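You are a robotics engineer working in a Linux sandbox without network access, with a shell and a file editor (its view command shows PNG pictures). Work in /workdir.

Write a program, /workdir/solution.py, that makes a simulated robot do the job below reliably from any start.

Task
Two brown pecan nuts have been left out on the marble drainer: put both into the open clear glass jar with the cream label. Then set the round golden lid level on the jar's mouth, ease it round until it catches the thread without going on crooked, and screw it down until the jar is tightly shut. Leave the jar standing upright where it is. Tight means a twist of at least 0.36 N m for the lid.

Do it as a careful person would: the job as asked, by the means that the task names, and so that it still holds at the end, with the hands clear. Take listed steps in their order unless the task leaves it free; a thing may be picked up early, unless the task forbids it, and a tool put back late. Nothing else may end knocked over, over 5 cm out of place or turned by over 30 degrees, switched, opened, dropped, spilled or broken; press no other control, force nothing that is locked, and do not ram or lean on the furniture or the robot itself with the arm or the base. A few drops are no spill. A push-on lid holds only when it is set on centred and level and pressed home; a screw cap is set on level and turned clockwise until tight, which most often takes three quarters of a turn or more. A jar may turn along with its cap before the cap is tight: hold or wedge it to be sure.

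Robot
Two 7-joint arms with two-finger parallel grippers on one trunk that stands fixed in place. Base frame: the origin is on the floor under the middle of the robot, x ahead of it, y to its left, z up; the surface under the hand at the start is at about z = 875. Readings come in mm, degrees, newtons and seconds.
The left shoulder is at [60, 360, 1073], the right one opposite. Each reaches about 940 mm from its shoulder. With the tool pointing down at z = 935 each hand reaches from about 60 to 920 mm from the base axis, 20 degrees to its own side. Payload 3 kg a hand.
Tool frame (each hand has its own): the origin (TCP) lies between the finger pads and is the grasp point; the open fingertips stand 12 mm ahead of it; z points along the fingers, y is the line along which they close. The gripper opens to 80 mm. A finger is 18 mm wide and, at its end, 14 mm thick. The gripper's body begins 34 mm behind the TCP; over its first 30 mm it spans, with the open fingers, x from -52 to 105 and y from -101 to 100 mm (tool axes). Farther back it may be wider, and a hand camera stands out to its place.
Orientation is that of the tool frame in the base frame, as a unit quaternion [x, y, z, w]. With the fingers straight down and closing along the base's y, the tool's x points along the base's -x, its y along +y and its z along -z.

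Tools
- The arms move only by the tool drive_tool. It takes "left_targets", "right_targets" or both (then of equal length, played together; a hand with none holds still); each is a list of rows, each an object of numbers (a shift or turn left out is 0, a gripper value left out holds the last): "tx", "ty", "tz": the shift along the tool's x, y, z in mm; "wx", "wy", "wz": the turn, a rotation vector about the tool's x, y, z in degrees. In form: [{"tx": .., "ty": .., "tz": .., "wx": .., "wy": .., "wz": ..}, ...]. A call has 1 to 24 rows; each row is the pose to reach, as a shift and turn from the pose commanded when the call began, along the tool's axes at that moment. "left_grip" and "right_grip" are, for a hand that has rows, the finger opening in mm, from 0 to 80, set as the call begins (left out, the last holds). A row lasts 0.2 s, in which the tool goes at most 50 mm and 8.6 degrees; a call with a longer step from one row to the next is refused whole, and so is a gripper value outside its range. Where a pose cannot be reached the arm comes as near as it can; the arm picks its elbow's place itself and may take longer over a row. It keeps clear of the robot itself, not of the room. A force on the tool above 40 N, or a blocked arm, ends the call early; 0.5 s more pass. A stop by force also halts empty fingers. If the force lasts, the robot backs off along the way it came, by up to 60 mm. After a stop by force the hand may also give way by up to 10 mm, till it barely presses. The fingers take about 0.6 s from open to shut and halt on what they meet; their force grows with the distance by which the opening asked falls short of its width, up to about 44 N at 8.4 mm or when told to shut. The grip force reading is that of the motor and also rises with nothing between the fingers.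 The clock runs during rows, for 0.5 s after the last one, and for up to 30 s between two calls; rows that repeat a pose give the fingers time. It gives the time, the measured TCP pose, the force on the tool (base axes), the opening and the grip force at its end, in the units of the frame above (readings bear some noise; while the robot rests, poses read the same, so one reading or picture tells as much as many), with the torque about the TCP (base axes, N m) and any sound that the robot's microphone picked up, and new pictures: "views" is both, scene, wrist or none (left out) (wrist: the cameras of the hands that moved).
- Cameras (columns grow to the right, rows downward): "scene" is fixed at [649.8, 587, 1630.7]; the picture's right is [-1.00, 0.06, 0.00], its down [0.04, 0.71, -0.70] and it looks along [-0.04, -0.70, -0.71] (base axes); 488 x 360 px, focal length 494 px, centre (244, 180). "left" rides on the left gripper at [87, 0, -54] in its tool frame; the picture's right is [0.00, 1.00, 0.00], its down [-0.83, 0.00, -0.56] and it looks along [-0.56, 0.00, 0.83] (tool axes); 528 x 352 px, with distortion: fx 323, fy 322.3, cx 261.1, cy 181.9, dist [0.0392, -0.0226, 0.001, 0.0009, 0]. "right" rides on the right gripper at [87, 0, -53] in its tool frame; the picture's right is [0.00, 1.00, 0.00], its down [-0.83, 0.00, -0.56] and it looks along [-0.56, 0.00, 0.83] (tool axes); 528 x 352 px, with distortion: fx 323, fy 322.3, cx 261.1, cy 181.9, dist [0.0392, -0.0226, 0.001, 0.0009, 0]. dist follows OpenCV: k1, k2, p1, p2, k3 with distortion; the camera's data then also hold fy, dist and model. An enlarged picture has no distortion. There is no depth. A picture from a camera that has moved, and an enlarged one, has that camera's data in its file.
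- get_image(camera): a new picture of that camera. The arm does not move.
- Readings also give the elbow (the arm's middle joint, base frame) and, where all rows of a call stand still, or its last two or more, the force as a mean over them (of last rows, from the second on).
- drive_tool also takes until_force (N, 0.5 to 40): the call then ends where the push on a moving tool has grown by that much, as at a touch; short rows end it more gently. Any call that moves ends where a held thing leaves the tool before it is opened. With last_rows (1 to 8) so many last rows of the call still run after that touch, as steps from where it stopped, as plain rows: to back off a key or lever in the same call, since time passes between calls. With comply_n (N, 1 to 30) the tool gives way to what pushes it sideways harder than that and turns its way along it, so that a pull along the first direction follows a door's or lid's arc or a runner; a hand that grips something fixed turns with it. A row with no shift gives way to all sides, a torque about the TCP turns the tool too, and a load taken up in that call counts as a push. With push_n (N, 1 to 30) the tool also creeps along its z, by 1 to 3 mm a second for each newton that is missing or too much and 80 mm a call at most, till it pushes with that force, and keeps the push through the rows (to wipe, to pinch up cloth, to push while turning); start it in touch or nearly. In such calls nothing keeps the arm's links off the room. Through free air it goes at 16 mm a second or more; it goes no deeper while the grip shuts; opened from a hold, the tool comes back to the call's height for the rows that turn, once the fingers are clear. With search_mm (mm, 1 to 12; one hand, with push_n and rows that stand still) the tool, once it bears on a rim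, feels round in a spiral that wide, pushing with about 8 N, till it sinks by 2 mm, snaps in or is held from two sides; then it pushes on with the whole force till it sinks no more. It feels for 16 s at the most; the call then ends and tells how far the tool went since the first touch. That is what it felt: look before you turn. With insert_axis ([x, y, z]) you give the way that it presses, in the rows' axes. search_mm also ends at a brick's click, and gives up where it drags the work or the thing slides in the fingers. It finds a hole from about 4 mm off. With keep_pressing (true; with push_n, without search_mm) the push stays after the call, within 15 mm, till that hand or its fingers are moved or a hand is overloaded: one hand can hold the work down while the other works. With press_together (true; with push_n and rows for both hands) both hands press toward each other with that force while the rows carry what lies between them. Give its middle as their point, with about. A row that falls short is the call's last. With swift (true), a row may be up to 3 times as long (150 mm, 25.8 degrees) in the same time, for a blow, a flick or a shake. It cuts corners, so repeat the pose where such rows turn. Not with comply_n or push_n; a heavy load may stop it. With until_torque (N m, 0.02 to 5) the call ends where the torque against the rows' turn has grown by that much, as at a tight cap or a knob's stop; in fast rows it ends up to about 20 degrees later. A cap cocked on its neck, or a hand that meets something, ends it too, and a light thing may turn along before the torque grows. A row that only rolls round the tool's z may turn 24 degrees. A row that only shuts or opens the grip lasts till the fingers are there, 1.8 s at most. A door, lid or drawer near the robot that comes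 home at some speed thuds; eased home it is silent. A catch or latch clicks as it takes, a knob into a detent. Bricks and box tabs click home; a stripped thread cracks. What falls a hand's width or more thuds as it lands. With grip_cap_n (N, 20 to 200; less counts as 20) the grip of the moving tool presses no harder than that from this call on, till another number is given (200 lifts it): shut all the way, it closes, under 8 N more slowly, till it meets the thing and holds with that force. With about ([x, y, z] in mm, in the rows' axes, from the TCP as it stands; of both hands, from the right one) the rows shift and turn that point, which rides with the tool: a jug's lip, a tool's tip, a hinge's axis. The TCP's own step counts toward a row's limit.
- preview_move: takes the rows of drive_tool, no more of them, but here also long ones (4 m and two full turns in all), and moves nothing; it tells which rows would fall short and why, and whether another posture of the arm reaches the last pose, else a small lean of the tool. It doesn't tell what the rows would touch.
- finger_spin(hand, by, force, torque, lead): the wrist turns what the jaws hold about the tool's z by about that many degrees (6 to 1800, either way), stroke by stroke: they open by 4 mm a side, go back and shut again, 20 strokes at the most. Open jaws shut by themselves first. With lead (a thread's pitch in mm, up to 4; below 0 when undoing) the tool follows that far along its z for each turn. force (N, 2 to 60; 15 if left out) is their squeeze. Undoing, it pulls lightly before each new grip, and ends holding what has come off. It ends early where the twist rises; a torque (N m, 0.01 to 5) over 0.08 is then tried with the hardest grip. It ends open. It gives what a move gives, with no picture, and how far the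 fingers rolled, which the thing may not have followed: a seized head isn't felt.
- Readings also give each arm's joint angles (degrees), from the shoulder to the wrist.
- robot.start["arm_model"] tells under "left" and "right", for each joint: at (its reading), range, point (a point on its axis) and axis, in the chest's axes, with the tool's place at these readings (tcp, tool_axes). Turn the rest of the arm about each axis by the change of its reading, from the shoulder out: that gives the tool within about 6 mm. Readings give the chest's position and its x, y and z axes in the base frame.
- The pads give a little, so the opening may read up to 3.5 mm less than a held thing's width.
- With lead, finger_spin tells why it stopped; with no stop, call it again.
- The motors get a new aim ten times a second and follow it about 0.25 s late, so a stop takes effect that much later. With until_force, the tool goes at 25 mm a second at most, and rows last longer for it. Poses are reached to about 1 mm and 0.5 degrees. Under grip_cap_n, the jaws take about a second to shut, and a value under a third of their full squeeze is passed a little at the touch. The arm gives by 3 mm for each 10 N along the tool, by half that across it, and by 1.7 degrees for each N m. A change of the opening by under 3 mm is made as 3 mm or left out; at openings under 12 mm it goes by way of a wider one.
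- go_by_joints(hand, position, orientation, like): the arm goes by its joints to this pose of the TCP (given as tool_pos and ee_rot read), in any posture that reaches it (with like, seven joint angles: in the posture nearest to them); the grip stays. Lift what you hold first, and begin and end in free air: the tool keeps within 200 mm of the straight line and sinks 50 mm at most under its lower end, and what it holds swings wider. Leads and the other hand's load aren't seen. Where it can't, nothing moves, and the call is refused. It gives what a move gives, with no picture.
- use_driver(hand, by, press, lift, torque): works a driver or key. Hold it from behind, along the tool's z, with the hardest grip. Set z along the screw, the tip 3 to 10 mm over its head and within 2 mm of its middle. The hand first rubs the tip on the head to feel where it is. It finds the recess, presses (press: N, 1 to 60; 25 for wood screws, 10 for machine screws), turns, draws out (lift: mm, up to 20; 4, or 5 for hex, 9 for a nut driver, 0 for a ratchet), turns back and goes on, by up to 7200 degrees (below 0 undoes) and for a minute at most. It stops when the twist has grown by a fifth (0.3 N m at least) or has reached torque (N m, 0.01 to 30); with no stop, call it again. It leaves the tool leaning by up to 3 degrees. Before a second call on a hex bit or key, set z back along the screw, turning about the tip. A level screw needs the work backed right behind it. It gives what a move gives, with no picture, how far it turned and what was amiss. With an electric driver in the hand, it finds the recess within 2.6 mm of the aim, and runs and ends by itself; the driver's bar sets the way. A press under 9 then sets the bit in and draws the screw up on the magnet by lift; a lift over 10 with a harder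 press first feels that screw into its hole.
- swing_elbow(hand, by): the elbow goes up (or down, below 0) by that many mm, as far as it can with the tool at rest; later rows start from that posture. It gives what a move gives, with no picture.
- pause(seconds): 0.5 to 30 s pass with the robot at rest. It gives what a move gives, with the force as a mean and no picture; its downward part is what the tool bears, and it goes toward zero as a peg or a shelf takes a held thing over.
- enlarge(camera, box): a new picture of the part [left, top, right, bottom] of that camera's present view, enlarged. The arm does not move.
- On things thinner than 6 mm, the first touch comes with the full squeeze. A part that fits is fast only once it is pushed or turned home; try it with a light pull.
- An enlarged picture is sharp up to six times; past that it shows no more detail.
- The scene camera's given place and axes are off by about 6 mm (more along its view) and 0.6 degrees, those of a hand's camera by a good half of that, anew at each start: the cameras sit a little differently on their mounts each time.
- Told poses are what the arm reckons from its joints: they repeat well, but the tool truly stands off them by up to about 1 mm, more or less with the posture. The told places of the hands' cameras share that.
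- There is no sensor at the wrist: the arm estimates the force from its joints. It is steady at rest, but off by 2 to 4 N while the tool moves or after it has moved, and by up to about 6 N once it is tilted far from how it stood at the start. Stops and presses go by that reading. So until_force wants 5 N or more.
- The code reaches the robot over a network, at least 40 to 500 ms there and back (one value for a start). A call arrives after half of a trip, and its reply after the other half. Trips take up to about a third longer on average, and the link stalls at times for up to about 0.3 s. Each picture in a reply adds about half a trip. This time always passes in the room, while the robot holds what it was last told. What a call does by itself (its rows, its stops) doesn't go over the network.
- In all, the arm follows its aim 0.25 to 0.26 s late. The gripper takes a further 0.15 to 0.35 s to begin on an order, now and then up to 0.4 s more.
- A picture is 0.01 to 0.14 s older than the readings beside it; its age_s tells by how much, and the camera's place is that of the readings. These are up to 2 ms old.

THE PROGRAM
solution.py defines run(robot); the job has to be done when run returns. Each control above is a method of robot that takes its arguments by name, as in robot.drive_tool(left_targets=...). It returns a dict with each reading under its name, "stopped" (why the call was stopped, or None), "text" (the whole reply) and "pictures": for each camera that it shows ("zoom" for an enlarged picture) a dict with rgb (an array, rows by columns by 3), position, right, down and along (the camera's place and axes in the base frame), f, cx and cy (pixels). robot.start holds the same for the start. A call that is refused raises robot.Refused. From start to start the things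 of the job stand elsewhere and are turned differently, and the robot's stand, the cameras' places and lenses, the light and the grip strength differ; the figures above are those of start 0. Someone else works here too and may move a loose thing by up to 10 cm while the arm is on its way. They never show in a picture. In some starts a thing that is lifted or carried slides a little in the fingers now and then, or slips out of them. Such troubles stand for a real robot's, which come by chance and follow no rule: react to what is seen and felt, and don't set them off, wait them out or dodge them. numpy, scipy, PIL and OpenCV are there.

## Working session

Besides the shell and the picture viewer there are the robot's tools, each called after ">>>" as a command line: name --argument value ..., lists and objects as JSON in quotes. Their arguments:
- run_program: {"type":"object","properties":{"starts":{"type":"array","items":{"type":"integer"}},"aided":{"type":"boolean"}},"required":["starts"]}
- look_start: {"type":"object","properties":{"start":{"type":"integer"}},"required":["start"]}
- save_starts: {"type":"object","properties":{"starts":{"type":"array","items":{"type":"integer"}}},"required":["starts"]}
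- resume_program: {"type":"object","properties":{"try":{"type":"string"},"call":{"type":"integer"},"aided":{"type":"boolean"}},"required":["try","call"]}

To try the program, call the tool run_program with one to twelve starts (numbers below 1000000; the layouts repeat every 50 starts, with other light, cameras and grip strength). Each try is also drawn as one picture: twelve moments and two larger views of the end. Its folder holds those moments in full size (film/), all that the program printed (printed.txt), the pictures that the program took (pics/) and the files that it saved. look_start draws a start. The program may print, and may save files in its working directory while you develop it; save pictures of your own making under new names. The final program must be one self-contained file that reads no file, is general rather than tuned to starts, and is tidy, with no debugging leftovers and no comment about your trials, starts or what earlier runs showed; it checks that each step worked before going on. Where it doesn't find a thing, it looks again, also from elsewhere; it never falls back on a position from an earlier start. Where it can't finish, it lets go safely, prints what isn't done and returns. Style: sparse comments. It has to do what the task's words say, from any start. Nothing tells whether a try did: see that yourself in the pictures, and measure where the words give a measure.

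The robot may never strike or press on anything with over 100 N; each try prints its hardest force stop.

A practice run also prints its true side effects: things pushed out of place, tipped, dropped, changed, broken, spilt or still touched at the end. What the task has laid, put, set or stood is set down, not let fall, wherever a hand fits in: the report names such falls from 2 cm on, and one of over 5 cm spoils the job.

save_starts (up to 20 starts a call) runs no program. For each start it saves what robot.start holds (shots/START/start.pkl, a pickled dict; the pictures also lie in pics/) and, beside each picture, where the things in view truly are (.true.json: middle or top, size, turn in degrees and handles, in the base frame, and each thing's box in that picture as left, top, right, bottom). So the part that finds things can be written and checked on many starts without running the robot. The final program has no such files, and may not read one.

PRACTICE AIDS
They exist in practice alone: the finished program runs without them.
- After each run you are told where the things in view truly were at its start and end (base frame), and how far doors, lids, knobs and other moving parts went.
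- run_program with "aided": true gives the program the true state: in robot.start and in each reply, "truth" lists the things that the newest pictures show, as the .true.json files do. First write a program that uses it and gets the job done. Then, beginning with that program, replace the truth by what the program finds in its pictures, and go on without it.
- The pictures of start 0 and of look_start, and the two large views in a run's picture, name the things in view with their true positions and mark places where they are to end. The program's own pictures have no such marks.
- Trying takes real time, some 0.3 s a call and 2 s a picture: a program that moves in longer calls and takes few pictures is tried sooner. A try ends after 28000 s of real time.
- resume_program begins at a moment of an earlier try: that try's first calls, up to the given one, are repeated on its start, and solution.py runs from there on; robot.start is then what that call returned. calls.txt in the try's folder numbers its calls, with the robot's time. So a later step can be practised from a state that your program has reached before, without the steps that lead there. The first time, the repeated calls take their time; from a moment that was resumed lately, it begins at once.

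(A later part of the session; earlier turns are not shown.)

```bash
cd /workdir; for s in 4; do echo "== $s"; tail -n +9 runs/017_start$s/log.txt | grep -v plan_grasp | cut -c1-260; done; echo == 19;  grep -n -A22 'seat \[' runs/017_start19/log.txt | head -26 | cut -c1-260
```

```text
== 4
#20 t=45.0 look r [ 742.   25. 1024.] y55 l24 w46: nut[-1.4  0. ](0.92)y5
#23 t=52.5 look r [763.  55. 933.] y61 l24 w46:
While putting the nuts into the jar: the nut is no longer where it was.
#27 t=60.5 look r [ 616. -242. 1024.] y56 l0 w46: nut[-1.5  0.4](0.85)y2
#30 t=67.2 look r [ 620. -247.  935.] y59 l0 w46: nut[-1.2  0.2](0.83)y4
   shut ('right', array([ 619.5, -247.2,  890. ]), 21.3, 18.0)
#35 t=79.5 look r [ 527.   45. 1025.] y59 l0 w21: ring[-0.6  0.5](1.00) lid[-2.1  0.9  0.2](0.46) nut[-2.4  0.2](0.97)y2
   #39 t=86.9 drive_tool ['heard: thud']
#42 t=90.7 look r [ 563.  102. 1064.] y59 l-18 w80: ring[-0.4  1. ](1.00) lid[-2.   1.7  0.3](0.58) nut[-2.4  0.7](0.96)y1
   count_nuts (1, 1.05)
While putting the nuts into the jar: the right hand was stopped on its way.
#45 t=101.2 look l [ 740.   42. 1025.] y45 l18 w46: nut[ 0.1 -0.9](0.92)y4
#48 t=108.9 look l [765.  54. 934.] y60 l24 w46: nut[ 0.9 -0.5](0.86)y6
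   shut ('left', array([773.7,  70.1, 893.2]), 21.1, 18.0)
#53 t=121.0 look l [ 530.   45. 1024.] y58 l0 w21: ring[1.4 0.2](0.94) lid[-0.5 -0.4  0.2](0.51)
#61 t=132.9 look l [ 567.  100. 1065.] y58 l-18 w80: ring[ 1.1 -0.7](0.92) lid[-0.6 -0.3  0.3](0.65)
   count_nuts (2, 2.09)
#63 t=135.9 look l [ 699.  -21. 1026.] y60 l0 w80: lid[-0.  -0.3  0.2](0.92)
#66 t=142.5 look l [700. -20. 936.] y60 l0 w80: lid[ 0.9 -0.4  0.1](0.93)
   shut ('left', array([701.4, -20.3, 890.1]), 66.9, 26.1)
#74 t=157.5 look l [ 531.   44. 1025.] y58 l-0 w67: ring[ 1.4 -0.8](0.60)
   inhand lid[ 1.2  0.5 -0.5](0.32) [ 0.  -0.1  0. ] [0] [0.1 1.6 0. ]
   #77 t=162.8 drive_tool ["stopped in row 3 (left hand): the force on the tool changed by as much as was asked; the commanded pose now lies on the row's line, as far a"]
   seat [ 0.3 -0.4  7.9] [([530.0, 42.0, 991.0], 1)]
#80 t=165.6 look l [ 532.   43. 1025.] y58 l-1 w67: ring[ 1.2 -0.7](0.56)
   inhand lid[ 1.8  0.7 -0.9](0.33) [0.6 0.8 0. ] [1] [0.1 1.6 0. ]
   #82 t=170.0 drive_tool ["stopped in row 4 (left hand): the force on the tool changed by as much as was asked; the commanded pose now lies on the row's line, as far a"]
   seat [ 0.6 -0.3 -1.1] [([531.0, 42.0, 983.0], 1)]
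   check_lid left [ 531.3   42.9 1024.9] ('cap[ 0.9 -0.3 -0.5](0.94)', array([531.9,  42.7, 982.5]), array([ 0.,  0., -0.]))
   check_lid right [ 441.3   42.6 1049.7] ('cap[-2.3  0.5 -0.7](0.94)', array([528.7,  43.5, 982.3]), array([ 0. , -0.1, -0. ]))
   check_lid right [438.   43.1 945.5] ('cap[-0.1  0.8 -1.5](0.89)', array([530.9,  43.8, 981.5]), array([ 0.1, -0.2, -0. ]))
   check_lid right [489.   43.9 944.9] ('cap[-0.5  0.9 -1.2](0.94)', array([530.5,  43.9, 981.8]), array([-0.1, -0.1,  0. ]))
   shut ('right', array([521.9,  43.8, 945.2]), 79.4, 26.1)
While screwing the lid tight: the fingers missed the jar.
== 19
34:   seat [1.1 0.1 9.4] [([481.0, -42.0, 991.0], 3)]
35-#74 t=127.5 look r [ 479.  -42. 1025.] y150 l3 w67: ring[1.1 0.1](0.58)
36-   inhand lid[-0.5  0.4  1.2](0.31) [0.6 1.4 0. ] [3] [0.6 2.  0. ]
37-   #78 t=133.0 drive_tool ["stopped in row 4 (right hand): the force on the tool changed by as much as was asked; the commanded pose now lies on the row's line, as far "]
38:   seat [ 0.2 -0.6  1.8] [([480.0, -42.0, 983.0], 2)]
39-   check_lid right [ 479.   -41.5 1025.3] ('cap[-1.3  0.7 -0.4](0.76)', array([478.7, -41.3, 982.6]), array([ 0.2, -0.1, -0. ]))
40-   check_lid left [ 389.3  -41.4 1050.7] ('cap[ 1.  -0.2 -0.9](0.88)', array([481. , -42.2, 982.1]), array([0. , 0.1, 0. ]))
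41-   check_lid left [389.5 -41.9 944.7] ('cap[ 2.  -0.1 -1. ](0.83)', array([482. , -42.1, 982. ]), array([ 0. , -0.1, -0. ]))
42-   check_lid left [440.3 -41.5 944.8] ('cap[ 1.   0.3 -1. ](0.93)', array([481. , -41.7, 982. ]), array([ 0.1, -0. , -0. ]))
43-   shut ('left', array([472.4, -41.8, 944.9]), 79.6, 27.6)
44-While screwing the lid tight: the fingers missed the jar.
45-   #94 t=165.8 drive_tool ['heard: thud', 'stopped in row 7 (left hand): the held thing left the tool; the commanded pose is now the measured one']
46-While screwing the lid tight: the left hand was stopped on its way.
47-   check_lid left [ 389.1  -41.8 1050.1] None
48-While screwing the lid tight: the lid is not on the jar.
49-#104 t=186.4 look l [ 448.   -0. 1231.] y-0 l-0 w80: nut[ 1.5 -0.1](0.65)y2
50-#107 t=193.8 look r [ 449.    0. 1231.] y0 l-0 w80: nut[ 0.4 -0.1](0.79)y-3
51-#110 t=200.0 look l [ 461.  200. 1200.] y-35 l-0 w80: lid[  22.3 -130.8 -103.8](0.53) !!! nut[ 1.1 -7.8](0.67)y1
52-   plan_grasp ('right', array([ 482.3, -175.8,  890. ]), -45, 0, 80, 'room 20.8')
53-#113 t=205.6 look r [ 484. -176. 1027.] y-45 l0 w80:
54-While setting the lid on: the lid is no longer where it was.
55-#116 t=211.9 look l [ 450.    0. 1230.] y0 l0 w80: nut[ 2.  -0.6](0.72)y-3
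56-#119 t=218.9 look r [ 448.    1. 1228.] y0 l-0 w80: nut[ 0.9 -0.1](0.75)y-1
57-#122 t=224.9 look l [ 460.  200. 1198.] y-35 l-0 w80: lid[  22.9 -132.9 -103.9](0.49) !!! nut[ 1.  -8.3](0.68)y4
58-   plan_grasp ('right', array([ 482.9, -177.9,  890. ]), -45, 0, 80, 'room 22.4')
59-#125 t=230.6 look r [ 484. -179. 1025.] y-45 l0 w80:
```

```bash
cd /workdir; for s in 7 9 14 15; do echo "== $s"; n=$(grep -n -m1 '^While' runs/017_start$s/log.txt | cut -d: -f1); sed -n "$((n-7)),$((n+4))p" runs/017_start$s/log.txt | cut -c1-240; done; grep -h -i 'slip\|left the\|someone\|slid' runs/017_*/log.txt runs/017_*/calls.txt | head; ls runs/017_start4 runs/017_start4/film
```

```text
== 7
#24 t=56.6 look l [589. 122. 936.] y-44 l0 w46: nut[1.  0.3](0.76)y3
   shut ('left', array([588.4, 122.9, 889.2]), 21.1, 22.4)
#32 t=71.9 look l [ 462.   27. 1025.] y-44 l-0 w21: ring[1.1 0.2](1.00) lid[2.2 0.5 0.1](0.92)
   #35 t=78.3 drive_tool ['heard: thud']
#38 t=82.2 look l [ 510.  -20. 1065.] y-44 l-18 w80: ring[ 0.9 -0.5](1.00) lid[1.3 0.2 0.3](0.92)
   count_nuts (1, 1.06)
   plan_grasp ('right', array([ 605.6, -194.4,  890. ]), 83, 0, 46, 'room 78.9')
While putting the nuts into the jar: no clear way was found.
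   plan_grasp ('right', array([ 605.6, -194.4,  890. ]), 83, 0, 46, 'room 78.9')
While putting the nuts into the jar: no clear way was found.
   plan_grasp ('right', array([ 605.6, -194.4,  890. ]), 83, 0, 46, 'room 78.9')
While putting the nuts into the jar: no clear way was found.
== 9
   plan_grasp ('left', array([755. , 128.4, 891.6]), -21, 12, 46, 'room 14.0')
#42 t=79.8 look l [ 729.  138. 1025.] y-21 l12 w46: lid[ 1.2 -0.7  0.2](0.60) nut[0.3 0.4](0.89)y2
   plan_grasp ('left', array([750.3, 128.4, 890. ]), -17, 0, 46, 'room 14.0')
#45 t=85.9 look l [750. 127. 935.] y-17 l0 w46: nut[0.8 0.6](0.79)y3
   shut ('left', array([751. , 129.3, 889.8]), 21.3, 18.8)
#51 t=97.5 look l [ 583.  -82. 1024.] y-17 l0 w21: ring[0.4 0.5](0.86) lid[0.9 1.1 0.1](0.82)
   #56 t=105.3 drive_tool ['left hand out of reach, approached as far as the arm can: row 3 (row 3: the arm is stretched; short by 21.0 mm and 5.0 degrees)']
While putting the nuts into the jar: the left hand was stopped on its way.
#58 t=108.0 look l [ 451.    0. 1231.] y-0 l-0 w80: ring[1.9 0.4](0.92) lid[2.1 0.8 0.3](0.92)
#61 t=115.2 look r [ 450.   -0. 1230.] y-0 l-0 w80: ring[-0.5 -0.4](0.92) lid[-0.5 -0.3  0.3](0.89)
#64 t=121.3 look l [ 461.  200. 1200.] y-35 l0 w80: lid@[702.6 -20.5 882.2](0.94)
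#67 t=126.3 look r [ 461. -200. 1200.] y35 l0 w80: ring[0.6 0.7](0.89) lid[-0.2 -0.2  0.2](0.90)
== 14
   count_nuts (1, 0.99)
   plan_grasp ('right', array([698.2, -79.1, 890. ]), 45, 0, 46, 'room 34.1')
#43 t=82.3 look r [ 700.  -81. 1025.] y45 l0 w46: lid[ 1.   0.2 -0. ](0.94) nut[ 0.9 -0.4](0.79)y3
   plan_grasp ('right', array([697.9, -77.4, 890. ]), 48, 0, 46, 'room 34.5')
#46 t=88.1 look r [698. -77. 935.] y48 l-0 w46: nut[ 1.2 -0.1](0.76)y4
   shut ('right', array([697.7, -77.6, 889.6]), 21.4, 17.3)
   #51 t=99.6 drive_tool ['right hand out of reach, approached as far as the arm can: row 5 (row 5: joint 1 at its end (1 is at the shoulder); short by 36.0 mm and 0.0']
While putting the nuts into the jar: the right hand was stopped on its way.
   #53 t=107.8 drive_tool ["stopped in row 18 (right hand): the force on the tool changed by as much as was asked; the commanded pose now lies on the row's line, as far"]
#58 t=118.6 look l [ 450.   -0. 1230.] y0 l-0 w80: ring[-0.2 -0.3](0.96) lid[-0.9 -1.2  0.4](0.94) nut[-2.9 -1. ](1.00)y-1
   plan_grasp ('right', array([699.1, -82. , 890. ]), 47, 0, 46, 'room 34.1')
#61 t=126.1 look r [ 700.  -83. 1025.] y47 l-0 w46: lid[ 1.   0.  -0.1](0.94) nut[ 0.1 -0.8](0.79)y1
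== 15
   plan_grasp ('left', array([660.8,  67.4, 890. ]), -36, 0, 46, 'room 30.5')
#38 t=68.1 look l [ 660.   67. 1026.] y-36 l-0 w46: lid[ 0.2  0.1 -0.2](0.94) nut[-0.   0.3](0.81)y1
   plan_grasp ('left', array([658. ,  67.3, 890. ]), -35, 0, 46, 'room 33.5')
#41 t=73.7 look l [658.  68. 936.] y-36 l0 w46: nut[1.  0.1](0.74)y3
   shut ('left', array([658.8,  66.1, 890.2]), 21.3, 19.5)
#47 t=85.5 look l [ 487. -200. 1025.] y-36 l0 w21: ring[0.8 0.8](1.00)
   #52 t=93.2 drive_tool ['left hand out of reach, approached as far as the arm can: row 2 (row 2: the arm is stretched; short by 5.0 mm and 1.0 degrees)']
While putting the nuts into the jar: the left hand was stopped on its way.
#54 t=96.0 look l [ 450.    0. 1230.] y-0 l-0 w80: ring[ 0.8 -0. ](0.97) lid[0.5 0.9 0.3](0.93)
#57 t=102.9 look r [ 449.    0. 1229.] y0 l-0 w80: ring[-0.1 -0.6](0.96) lid[ 1.8 -0.8  0.3](0.93)
#60 t=108.8 look l [ 460.  200. 1200.] y-35 l-0 w80: ring[-0.2 -0.3](0.58) lid@[650.1 -69.3 882.1](0.93)
#63 t=113.6 look r [ 460. -200. 1202.] y35 l-0 w80: ring[1.2 0.6](0.90) lid[3.1 1.  0.2](0.94)
   #94 t=165.8 drive_tool ['heard: thud', 'stopped in row 7 (left hand): the held thing left the tool; the commanded pose is now the measured one']
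runs/017_start4:
calls.txt
data.pkl
film
film.png
log.txt
pics
printed.txt
solution.py

runs/017_start4/film:
00_0s.png
01_17s.png
02_31s.png
03_53s.png
04_74s.png
05_85s.png
06_102s.png
07_116s.png
08_138s.png
09_164s.png
10_183s.png
11_207s.png
```

```bash
cd /workdir && ls && cat build.sh && wc -l src/*.py dev/*.py && cat src/a_head.py src/b_see.py
```

```text
build.sh
dev
pics
runs
shots
show_truth.py
solution.py
src
start0
#!/bin/bash
cd /workdir
if [ "$1" = dev ]; then cat src/*.py dev/harness.py $2 > solution.py; else cat src/*.py > solution.py; fi
python3 -m py_compile solution.py && rm -rf __pycache__
  100 src/a_head.py
  279 src/b_see.py
  175 src/c_move.py
  385 src/d_job.py
   69 dev/base.py
   13 dev/cam.py
   29 dev/collect.py
   19 dev/data.py
   19 dev/e1.py
   21 dev/e10.py
   32 dev/e2.py
   21 dev/e3.py
   18 dev/e4.py
   10 dev/e5.py
   29 dev/e6.py
   17 dev/e7.py
   15 dev/e8.py
   14 dev/e9.py
   64 dev/harness.py
   35 dev/kin.py
    8 dev/mont.py
   10 dev/shots.py
    4 dev/sub.py
 1386 total
"""Put two pecan nuts into the glass jar, then set its lid on and screw it tight."""
from dataclasses import dataclass, replace
from functools import lru_cache

import cv2
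import numpy as np
from scipy.ndimage import gaussian_filter1d, map_coordinates
from scipy.optimize import least_squares
from scipy.spatial.transform import Rotation

# Lengths are in mm, angles in degrees, forces in N and torques in N m.
TABLE_Z = 875.0
JAR_R, JAR_H = 40.0, 108.0
RING_R, RING_H = 32.2, 93.0
LID_R, LID_H = 34.0, 15.0
NUT_AXES = np.array([20.0, 11.0, 12.5])
RIM_Z = TABLE_Z + JAR_H
SEATED_Z = RIM_Z - 1.0
CARRY_Z = RIM_Z + 42.0
HOLD_Z = TABLE_Z + 70.0
COUNTER = ((360.0, 900.0), (-420.0, 420.0))

# Measured from the cloth's front corner on the sink's side.
DRAINER = ((-335.0, 115.0), (-108.0, 495.0))
FIXTURES = [  # x range, y range, z range
    ((118, 400), (-900, 900), (0, 2000)),  # wall
    ((14, 102), (300, 440), (0, 918)),  # caddy
    ((33, 65), (328, 434), (0, 949)),  # sponge
    ((79, 135), (236, 292), (0, 1061)),  # soap bottle
    ((29, 160), (226, 262), (1025, 1140)),  # tap spout
    ((11, 160), (214, 284), (1135, 1200)),  # tap handle
    ((-160, 160), (-410, -240), (900, 1260)),  # sink tap
]

# The hand as boxes in the tool frame, without its fingers.
HAND = [
    ((-21, 21), (-101, 101), (-55, -34)),
    ((-31, 31), (-101, 101), (-105, -55)),
    ((-52, -28), (-17, 17), (-85, -45)),
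    ((30, 108), (-21, 21), (-95, -48)),
    ((-45, 45), (-105, 105), (-170, -105)),
    ((-50, 50), (-50, 50), (-270, -170)),
]
UPRIGHT_JOINTS = [0, -25, 0, 122, 0, 83, 0]
SIDEWAYS_JOINTS = [46, 20, 8, 138, -125, 79, -20]
LOOKOUTS = [  # x, y toward the arm's own side, z, inward turn
    (450, 0, 1230, 0), (460, 200, 1200, 35), (550, 230, 1160, 85), (520, 20, 1130, 0), (560, -60, 1180, 150)]
CAMERA = np.array([87.0, 0.0, -54.0])
FINGERTIP = 12.0

UP = np.array([0.0, 0.0, 1.0])
DOWN = np.diag([-1.0, 1.0, -1.0])


class Setback(Exception):
    """A step did not work out."""


def turn(*vector):
    return Rotation.from_rotvec(vector, degrees=True).as_matrix()


def unit(vectors):
    return vectors / np.linalg.norm(vectors, axis=-1, keepdims=True)


def circle(count):
    angles = np.linspace(0, 2 * np.pi, count, endpoint=False)
    return np.stack([np.cos(angles), np.sin(angles), 0 * angles], axis=1)


def between(a, b):
    """The least turn that takes direction a to direction b, as a rotation vector."""
    return Rotation.align_vectors([b], [a])[0].as_rotvec(degrees=True)


def apart(a, b):
    return float(np.hypot(a[0] - b[0], a[1] - b[1]))


def at_height(point, z):
    return np.array([point[0], point[1], z])


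def finger_boxes(opening):
    half = opening / 2
    return [box for side in (1, -1) for box in (
        ((-9, 9), sorted((side * half, side * (half + 14))), (-6, FINGERTIP)),
        ((-11, 11), sorted((side * half, side * (half + 27))), (-34, -6)))]


@lru_cache(maxsize=None)
def surface(*ranges):
    grid = np.stack(np.meshgrid(*(np.linspace(a, b, 2 + int((b - a) / 12)) for a, b in ranges)), -1)
    points = grid.reshape(-1, 3)
    return points[np.any((points == points.min(axis=0)) | (points == points.max(axis=0)), axis=1)]


def box_points(boxes):
    return np.vstack([surface(*map(tuple, box)) for box in boxes])


# ---------------------------------------------------------------- pictures

def plane(area, z, step):
    x, y = np.meshgrid(np.arange(*area[0], step), np.arange(*area[1], step), indexing="ij")
    return np.stack([x, y, np.full(x.shape, z)], axis=-1).astype(float)


def sample(image, pixels):
    return map_coordinates(image, [pixels[..., 1], pixels[..., 0]], order=1, mode="nearest")


class View:
    """A hand camera's picture, with colour maps measured against the marble."""

    def __init__(self, picture, mount, own_parts=()):
        self.told_position = np.array(picture["position"], float)
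        self.told_axes = np.array([picture[k] for k in ("right", "down", "along")], float).T
        self.focal = np.array([picture["f"], picture.get("fy", picture["f"])], float)
        self.middle = np.array([picture["cx"], picture["cy"]], float)
        self.dist = np.array(picture.get("dist", np.zeros(5)), float)
        self.size = np.array(picture["rgb"].shape[1::-1])
        self.correct(mount)
        self.hidden = np.zeros(picture["rgb"].shape[:2], np.uint8)
        for points in own_parts:
            cv2.fillConvexPoly(self.hidden, cv2.convexHull(self.project(points).astype(np.int32)), 1)
        self.hidden = cv2.dilate(self.hidden, np.ones((9, 9)))
        log = np.log(cv2.GaussianBlur(picture["rgb"].astype(np.float32), (0, 0), 0.8) + 6)
        maps = [log[..., 0] - log[..., 1], log[..., 1] - log[..., 2], log.mean(axis=2)]
        marble = self.project(plane(((480, 760), (-200, 200)), TABLE_Z, 4))
        marble = marble[self.shows(marble)]
        self.red, self.gold, self.light = (
            m - np.median(sample(m, marble) if len(marble) > 200 else m) for m in maps)

    def correct(self, mount):
        self.position = self.told_position + self.told_axes @ mount[:3]
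        self.axes = self.told_axes @ turn(*mount[3:])

    def project(self, points):
        local = (points - self.position) @ self.axes
        depth = np.maximum(local[..., 2], 1e-3)
        x, y = (np.clip(local[..., i] / depth, -1.3, 1.3) for i in (0, 1))
        k1, k2, p1, p2, k3 = self.dist
        r2 = x * x + y * y
        gain = 1 + r2 * (k1 + r2 * (k2 + r2 * k3))
        bent = [x * gain + 2 * p1 * x * y + p2 * (r2 + 2 * x * x),
                y * gain + 2 * p2 * x * y + p1 * (r2 + 2 * y * y)]
        return np.stack(bent, axis=-1) * self.focal + self.middle

    def scale(self, points):
        return self.focal[0] / np.maximum((points - self.position) @ self.axes[:, 2], 20)

    def shows(self, pixels):
        inside = np.all((pixels >= 0) & (pixels <= self.size - 1), axis=-1)
        return inside & (sample(self.hidden, pixels) == 0)

    def from_above(self, image, points):
        pixels = self.project(points).astype(np.float32)
        return cv2.remap(image.astype(np.float32), pixels, None, cv2.INTER_LINEAR)

    def nut_colour(self):
        return (self.red > 0.13) & (self.red > 0.6 * self.gold) & (self.light < -0.25)

    def lid_colour(self):
        return (self.gold > 0.36) & (self.gold > 1.5 * self.red)


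@dataclass
class Thing:
    """A nut, the lid, the jar's gold ring, or the cap (lid and ring together).

    seen is the share of the outline that was found in the picture.
    """
    kind: str
    centre: np.ndarray
    axes: np.ndarray
    seen: float = 0.0

    @property
    def yaw(self):
        return float(np.degrees(np.arctan2(self.axes[1, 0], self.axes[0, 0])))

    @property
    def normal(self):
        return self.axes[:, 2]

    def moved(self, change):
        return replace(self, centre=self.centre + self.axes @ change[:3], axes=self.axes @ turn(*change[3:6]))

    def outline(self, eye):
        """Points of the thing, in its own frame, that make its outline for this eye."""
        eye = (eye - self.centre) @ self.axes
        around = circle(72)
        if self.kind == "ring":
            return RING_R * around
        if self.kind != "nut":
            foot = -LID_H / 2 if self.kind == "lid" else TABLE_Z + RING_H - 1 - SEATED_Z
            return LID_R * around + np.outer(np.where(around @ eye > LID_R, foot, LID_H / 2), UP)
        eye = eye / NUT_AXES
        across = unit(np.cross(eye, [0.3, 0.5, 0.1]))
        frame = np.array([across, unit(np.cross(eye, across)), unit(eye)])
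        near = 1 / np.linalg.norm(eye)
        return (np.sqrt(1 - near ** 2) * around + near * UP) @ frame * NUT_AXES


class Trace:
    """The edge pixels found within reach of a thing's expected outline."""

    def __init__(self, view, thing, reach):
        local = thing.outline(view.position)
        points = thing.centre + local @ thing.axes.T
        pixels = view.project(points)
        steps = np.roll(pixels, -1, axis=0) - np.roll(pixels, 1, axis=0)
        normals = unit(steps[:, ::-1] * [1, -1] + 1e-9)
        normals *= np.sign(np.sum(normals * (pixels - view.project(thing.centre)), axis=1))[:, None]
        scale = view.scale(points)[:, None]
        pitch, pad = 0.25, 18
        offsets = np.arange(-reach / pitch - pad, reach / pitch + pad + 1) * pitch
        rays = pixels[:, None] + normals[:, None] * (offsets * scale)[..., None]
        profile = sample(view.red if thing.kind == "nut" else view.gold, rays)
        profile = gaussian_filter1d(profile, 3.0, axis=1)
        if thing.kind == "ring":
            inner, outer = np.roll(profile, pad, axis=1), np.roll(profile, -pad, axis=1)
            strength = profile - np.maximum(inner, outer)
            response = np.where(strength > 0.05, profile - (inner + outer) / 2, 0)
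        else:
            strength = np.roll(profile, 8, axis=1) - np.roll(profile, -8, axis=1)
            response = np.roll(profile, 4, axis=1) - np.roll(profile, -4, axis=1)
        response, strength, offsets = response[:, pad:-pad], strength[:, pad:-pad], offsets[pad:-pad]
        best = np.argmax(response, axis=1)
        rows = np.arange(len(best))
        weights = np.maximum(response - 0.6 * response[rows, best][:, None], 0)
        weights *= np.abs(offsets - offsets[best][:, None]) < 2.5
        shift = (weights @ offsets) / (weights.sum(axis=1) + 1e-9)
        good = strength[rows, best] > (0.09 if thing.kind in ("ring", "nut") else 0.2)
        good &= view.shows(rays).all(axis=1) & (best > 0) & (best < len(offsets) - 1)
        good &= np.linalg.norm(steps, axis=1) < 9 * scale[:, 0]
        self.view, self.count = view, len(local)
        self.local, self.normals, self.scale = local[good], normals[good], scale[good, 0]
        self.pixels = (pixels + normals * shift[:, None] * scale)[good]

    def misfit(self, thing):
        expected = self.view.project(thing.centre + self.local @ thing.axes.T)
        return np.sum((self.pixels - expected) * self.normals, axis=1) / self.scale


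def fit(view, guess, freedom, reaches=(7, 4, 3)):
    """Fit a thing to its outline; freedom is its likely shift and turn about its own axes."""
    freedom = np.r_[freedom, 0.1 if guess.kind == "ring" else 0.6]
    state = np.zeros(7)
    for reach in reaches:
        trace = Trace(view, guess.moved(state * freedom), reach)
        if len(trace.local) < 10:
            return replace(guess, seen=0.0)

        def misfit(x):
            return trace.misfit(guess.moved(x * freedom)) - x[6] * freedom[6]

        state = least_squares(lambda x: np.r_[soften(misfit(x) / 0.6), x], state, max_nfev=12).x
    seen = np.sum(np.abs(misfit(state)) < 0.6 + 0.7 / trace.scale) / trace.count
    return replace(guess.moved(state * freedom), seen=seen)


def soften(errors):
    return np.sign(errors) * np.sqrt(2 * np.log1p(errors ** 2 / 2))


def peaks(score, points, count, spacing):
    score = score.copy()
    for _ in range(count):
        index = np.unravel_index(np.argmax(score), score.shape)
        yield score[index], points[index]
        score[np.linalg.norm(points - points[index], axis=-1) < spacing] = -np.inf


def around(centre, radius):
    return [(c - radius, c + radius) for c in centre[:2]]


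def find_ring(view, area):
    step = 1.5
    points = plane(area, TABLE_Z + RING_H, step)
    gold = cv2.GaussianBlur(view.from_above(view.gold, points), (0, 0), 0.7)

    def at(offset):
        return np.roll(gold, -np.round(offset[:2] / step).astype(int), axis=(0, 1))

    score = sum(np.clip(at(RING_R * e) - np.maximum(at(25 * e), at(39.5 * e)), -0.05, 0.2)
                for e in circle(24)) / 24
    rings = [fit(view, Thing("ring", point, np.eye(3)), [8, 8, 2, 1, 1, 0])
             for value, point in peaks(score, points, 2, 20) if value > 0.04]
    return max((r for r in rings if r.seen > 0.55), key=lambda r: r.seen, default=None)


def find_lid(view, area):
    step = 2.0
    points = plane(area, TABLE_Z + LID_H / 2, step)
    colour = view.from_above(view.lid_colour(), points)
    radii = np.linalg.norm(plane(((-54, 55), (-54, 55)), 0, step), axis=-1)
    inside, outside = radii < 31, (radii > 44) & (radii < 54)
    score = cv2.filter2D(colour, -1, inside / inside.sum() - outside / outside.sum())
    lids = [fit(view, Thing("lid", point, np.eye(3)), [8, 8, 1, 0.5, 0.5, 0], (10, 5, 3))
            for value, point in peaks(score, points, 2, 30) if value > 0.45]
    return max((lid for lid in lids if lid.seen > 0.45), key=lambda lid: lid.seen, default=None)


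def find_cap(view, area, axes):
    """The lid on the jar, found by the far half of its top."""
    step = 2.0
    points = plane(area, SEATED_Z + LID_H / 2, step)
    colour = view.from_above(view.lid_colour(), points)
    offsets = plane(((-46, 47), (-46, 47)), 0, step)
    radii = np.linalg.norm(offsets, axis=-1)
    inside = radii < 32
    outside = (radii > 36) & (radii < 46) & (offsets @ unit(at_height(view.axes[:, 2], 0)) > -5)
    score = cv2.filter2D(colour, -1, inside / inside.sum() - outside / outside.sum())
    caps = [fit(view, Thing("cap", at_height(point, SEATED_Z), axes), [6, 6, 1, 0.3, 0.3, 0], (6, 4, 2))
            for value, point in peaks(score, points, 2, 15) if value > 0.45]
    return max((cap for cap in caps if cap.seen > 0.5), key=lambda cap: cap.seen, default=None)


def find_nuts(view, area):
    step = 1.5
    points = plane(area, TABLE_Z + NUT_AXES[2], step)
    colour = (view.from_above(view.nut_colour(), points) > 0.5).astype(np.uint8)
    count, labels = cv2.connectedComponents(cv2.morphologyEx(colour, cv2.MORPH_OPEN, np.ones((3, 3))))
    nuts = []
    for label in range(1, count):
        blob = points[labels == label]
        steepness = unit(view.position - blob.mean(axis=0))[2]
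        if not 250 < len(blob) * step ** 2 < 1900 or steepness < 0.42:
            continue
        length = np.linalg.eigh(np.cov(blob[:, :2].T))[1][:, 1]
        yaw = np.degrees(np.arctan2(length[1], length[0]))
        nut = max((fit(view, Thing("nut", blob.mean(axis=0), turn(0, 0, yaw + extra)),
                       [8, 8, 0.5, 0, 0, 40]) for extra in (0, 60, -60)), key=lambda n: n.seen)
        if nut.seen > 0.55:
            nuts.append(nut)
    return nuts


def find_cloth_corner(view):
    step = 2.0
    points = plane(((600, 950), (-400, 300)), TABLE_Z + 2, step)
    blue = (view.red + view.gold < -0.25) & (view.light < 0.15) & (view.hidden == 0)
    blue = (view.from_above(blue, points) > 0.5).astype(np.uint8)
    count, labels = cv2.connectedComponents(cv2.morphologyEx(blue, cv2.MORPH_OPEN, np.ones((3, 3))))
    if count < 2:
        return None
    cloth = labels == 1 + np.argmax(np.bincount(labels.ravel())[1:])
    columns = np.flatnonzero(cloth.any(axis=0))
    front = points[np.argmax(cloth[:, columns], axis=0), columns]
    if not 240 < len(columns) * step < 300:
        return None
    end = front[-1, 1]
    return np.array([np.median(front[:, 0]) - 9.5, end - 259, 0.0])


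def calibrate(views, ring):
    """Find a camera's true mount, and the ring's pose, from views of the ring from several sides."""
    freedom = np.array([3, 3, 3, 0.3, 0.3, 0.3, 10, 10, 0.3, 1.5, 1.5, 0])
    ring = Thing("ring", np.r_[ring.centre[:2], TABLE_Z + RING_H], np.eye(3))
    state = np.zeros(12)

    def apply(x):
        for view in views:
            view.correct(x[:6] * freedom[:6])
        return ring.moved(x[6:] * freedom[6:])

    def misfit(x):
        moved = apply(x)
        return np.concatenate([trace.misfit(moved) for trace in traces])

    traces = [Trace(view, find_ring(view, around(ring.centre, 70)) or ring, 3) for view in views]
    state = least_squares(lambda x: np.r_[misfit(x), x], state).x
    state = least_squares(lambda x: np.r_[soften(misfit(x) / 0.6), x], state).x
    seen = np.sum(np.abs(misfit(state)) < 0.9) / sum(trace.count for trace in traces)
    return state[:6] * freedom[:6], replace(apply(state), seen=seen)
```

```bash
cd /workdir && cat src/c_move.py
```

```text
# ---------------------------------------------------------------- arms

@dataclass
class Pose:
    """A tool pose: fingers down, turned by yaw, then leant toward the camera's side."""
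    position: np.ndarray
    yaw: float = 0.0
    lean: float = 0.0
    roll: float = 0.0

    @property
    def axes(self):
        return turn(0, 0, self.yaw) @ turn(self.roll, 0, 0) @ turn(0, -self.lean, 0) @ DOWN

    def at(self, position):
        return replace(self, position=np.array(position, float))

    def at_z(self, z):
        return self.at(at_height(self.position, z))

    def back(self, distance):
        return self.at(self.position - distance * self.axes[:, 2])

    def back_to(self, z):
        return self.back((self.position[2] - z) / self.axes[2, 2])

    def place(self, points):
        return self.position + points @ self.axes.T

    def steps_to(self, goal, stride, swing):
        start, end = (np.r_[p.position, p.yaw, p.lean, p.roll] for p in (self, goal))
        change = end - start
        count = int(max(np.linalg.norm(change[:3]) / stride, np.linalg.norm(change[3:]) / swing)) + 1
        return [Pose(x[:3], *x[3:]) for x in np.linspace(start, end, count + 1)[1:]]


class Arm:
    def __init__(self, link, name):
        self.link, self.name = link, name
        self.side = 1 if name == "left" else -1
        self.mount = np.zeros(6)
        self.calibrated = False
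        self.load = None

    def read(self, key):
        return np.array(self.link.readings[f"{self.name}_{key}"], float)

    @property
    def position(self):
        return self.read("tool_pos")

    @property
    def axes(self):
        return Rotation.from_quat(self.read("ee_rot")).as_matrix()

    @property
    def width(self):
        return float(self.read("grip_width"))

    @property
    def pose(self):
        return self.pose_of(self.position, self.axes)

    @property
    def sideways(self):
        return self.pose.lean < -60

    def pose_of(self, position, axes):
        yaw, roll, pitch = Rotation.from_matrix(axes @ DOWN).as_euler("ZXY", degrees=True)
        middle = -75 * self.side
        return Pose(position, (yaw - middle + 180) % 360 - 180 + middle, -pitch, roll)

    def yaw_range(self, position):
        """The yaws that the last joint allows here, with some room to spare."""
        bearing = np.degrees(np.arctan2(position[1] - 360 * self.side, position[0] - 60))
        return sorted(bearing - self.side * limit for limit in (-92, 184))

    def stretch(self, pose):
        flange = pose.position - 207 * pose.axes[:, 2]
        return np.linalg.norm(flange - [60, 360 * self.side, 1073]) - 88

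    def drive(self, rows, grip=None, **options):
        """Play rows of shifts and turns; tells whether they ran to their end."""
        names = ("tx", "ty", "tz", "wx", "wy", "wz")
        options[f"{self.name}_targets"] = [dict(zip(names, map(float, row))) for row in rows]
        if grip is not None:
            options[f"{self.name}_grip"] = float(grip)
        stopped = self.link.call("drive_tool", **options)["stopped"]
        if self.load and self.width < 10:
            load, self.load = self.load, None
            raise Setback(f"the {load} slipped out of the fingers")
        return not stopped

    def follow(self, poses, **options):
        while poses:
            now, poses = poses[:20], poses[20:]
            position, axes = self.position, self.axes
            rows = [np.r_[(p.position - position) @ axes,
                          Rotation.from_matrix(axes.T @ p.axes).as_rotvec(degrees=True)] for p in now]
            if not self.drive(rows if poses else rows + rows[-1:], **options):
                return False
        return True

    def move(self, *goals, stride=40, swing=7.5, **options):
        start, poses = self.pose, []
        for goal in goals:
            poses += start.steps_to(goal, stride, swing)
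            start = goal
        if not self.follow(poses, **options) or np.linalg.norm(self.position - start.position) > 5:
            raise Setback(f"the {self.name} hand was stopped on its way")

    def feel(self, goal, force=8.0, **options):
        """Go slowly until the goal or a touch; tells how far short of the goal the tool is."""
        self.follow(self.pose.steps_to(goal, 8, 3), until_force=force, **options)
        return float(np.linalg.norm(self.position - goal.position))

    def settle(self, goal):
        for _ in range(3):
            if np.linalg.norm(self.position - goal.position) > 0.5:
                self.move(goal, stride=15)

    def change_posture(self, goal, joints):
        self.link.call("go_by_joints", hand=self.name, position=goal.position.tolist(),
                       orientation=Rotation.from_matrix(goal.axes).as_quat().tolist(), like=joints)
        if np.linalg.norm(self.position - goal.position) > 10:
            raise Setback(f"the {self.name} arm did not reach its new posture")

    def shut(self, force):
        self.drive([np.zeros(6)] * 8, grip=0, grip_cap_n=force)

    def open(self, opening=80):
        self.load = None
        self.drive([np.zeros(6)] * 4, grip=opening, grip_cap_n=200)

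    def look(self):
        picture = self.link.call("get_image", camera=self.name)["pictures"][self.name]
        boxes = finger_boxes(round(self.width))
        fingers = [self.position + box_points(boxes[i:i + 2]) @ self.axes.T for i in (0, 2)]
        return View(picture, self.mount, fingers)


class Link:
    """The robot's controls, and its newest readings."""

    def __init__(self, robot):
        self.robot, self.readings = robot, dict(robot.start)

    def call(self, name, **arguments):
        try:
            reply = getattr(self.robot, name)(**arguments)
        except self.robot.Refused as refusal:
            raise Setback(f"{name} was refused: {refusal}") from None
        self.readings.update(reply)
        return reply


def block(x_range, y_range, z_range, radius=0.0):
    ranges = np.array([x_range, y_range, z_range], float)
    return ranges.mean(axis=1), np.ptp(ranges, axis=1) / 2, radius


def column(centre, radius, top):
    return block([centre[0]] * 2, [centre[1]] * 2, (0, top), radius)


def clearance(points, blocks):
    least = np.inf
    for middle, half, radius in blocks:
        out = np.abs(points - middle) - half
        flat = np.hypot(*np.maximum(out[:, :2], 0).T) + np.minimum(out[:, :2].max(axis=1), 0) - radius
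        gaps = np.where((flat > 0) & (out[:, 2] > 0), np.hypot(flat, out[:, 2]), np.maximum(flat, out[:, 2]))
        least = min(least, gaps.min())
    return least
```

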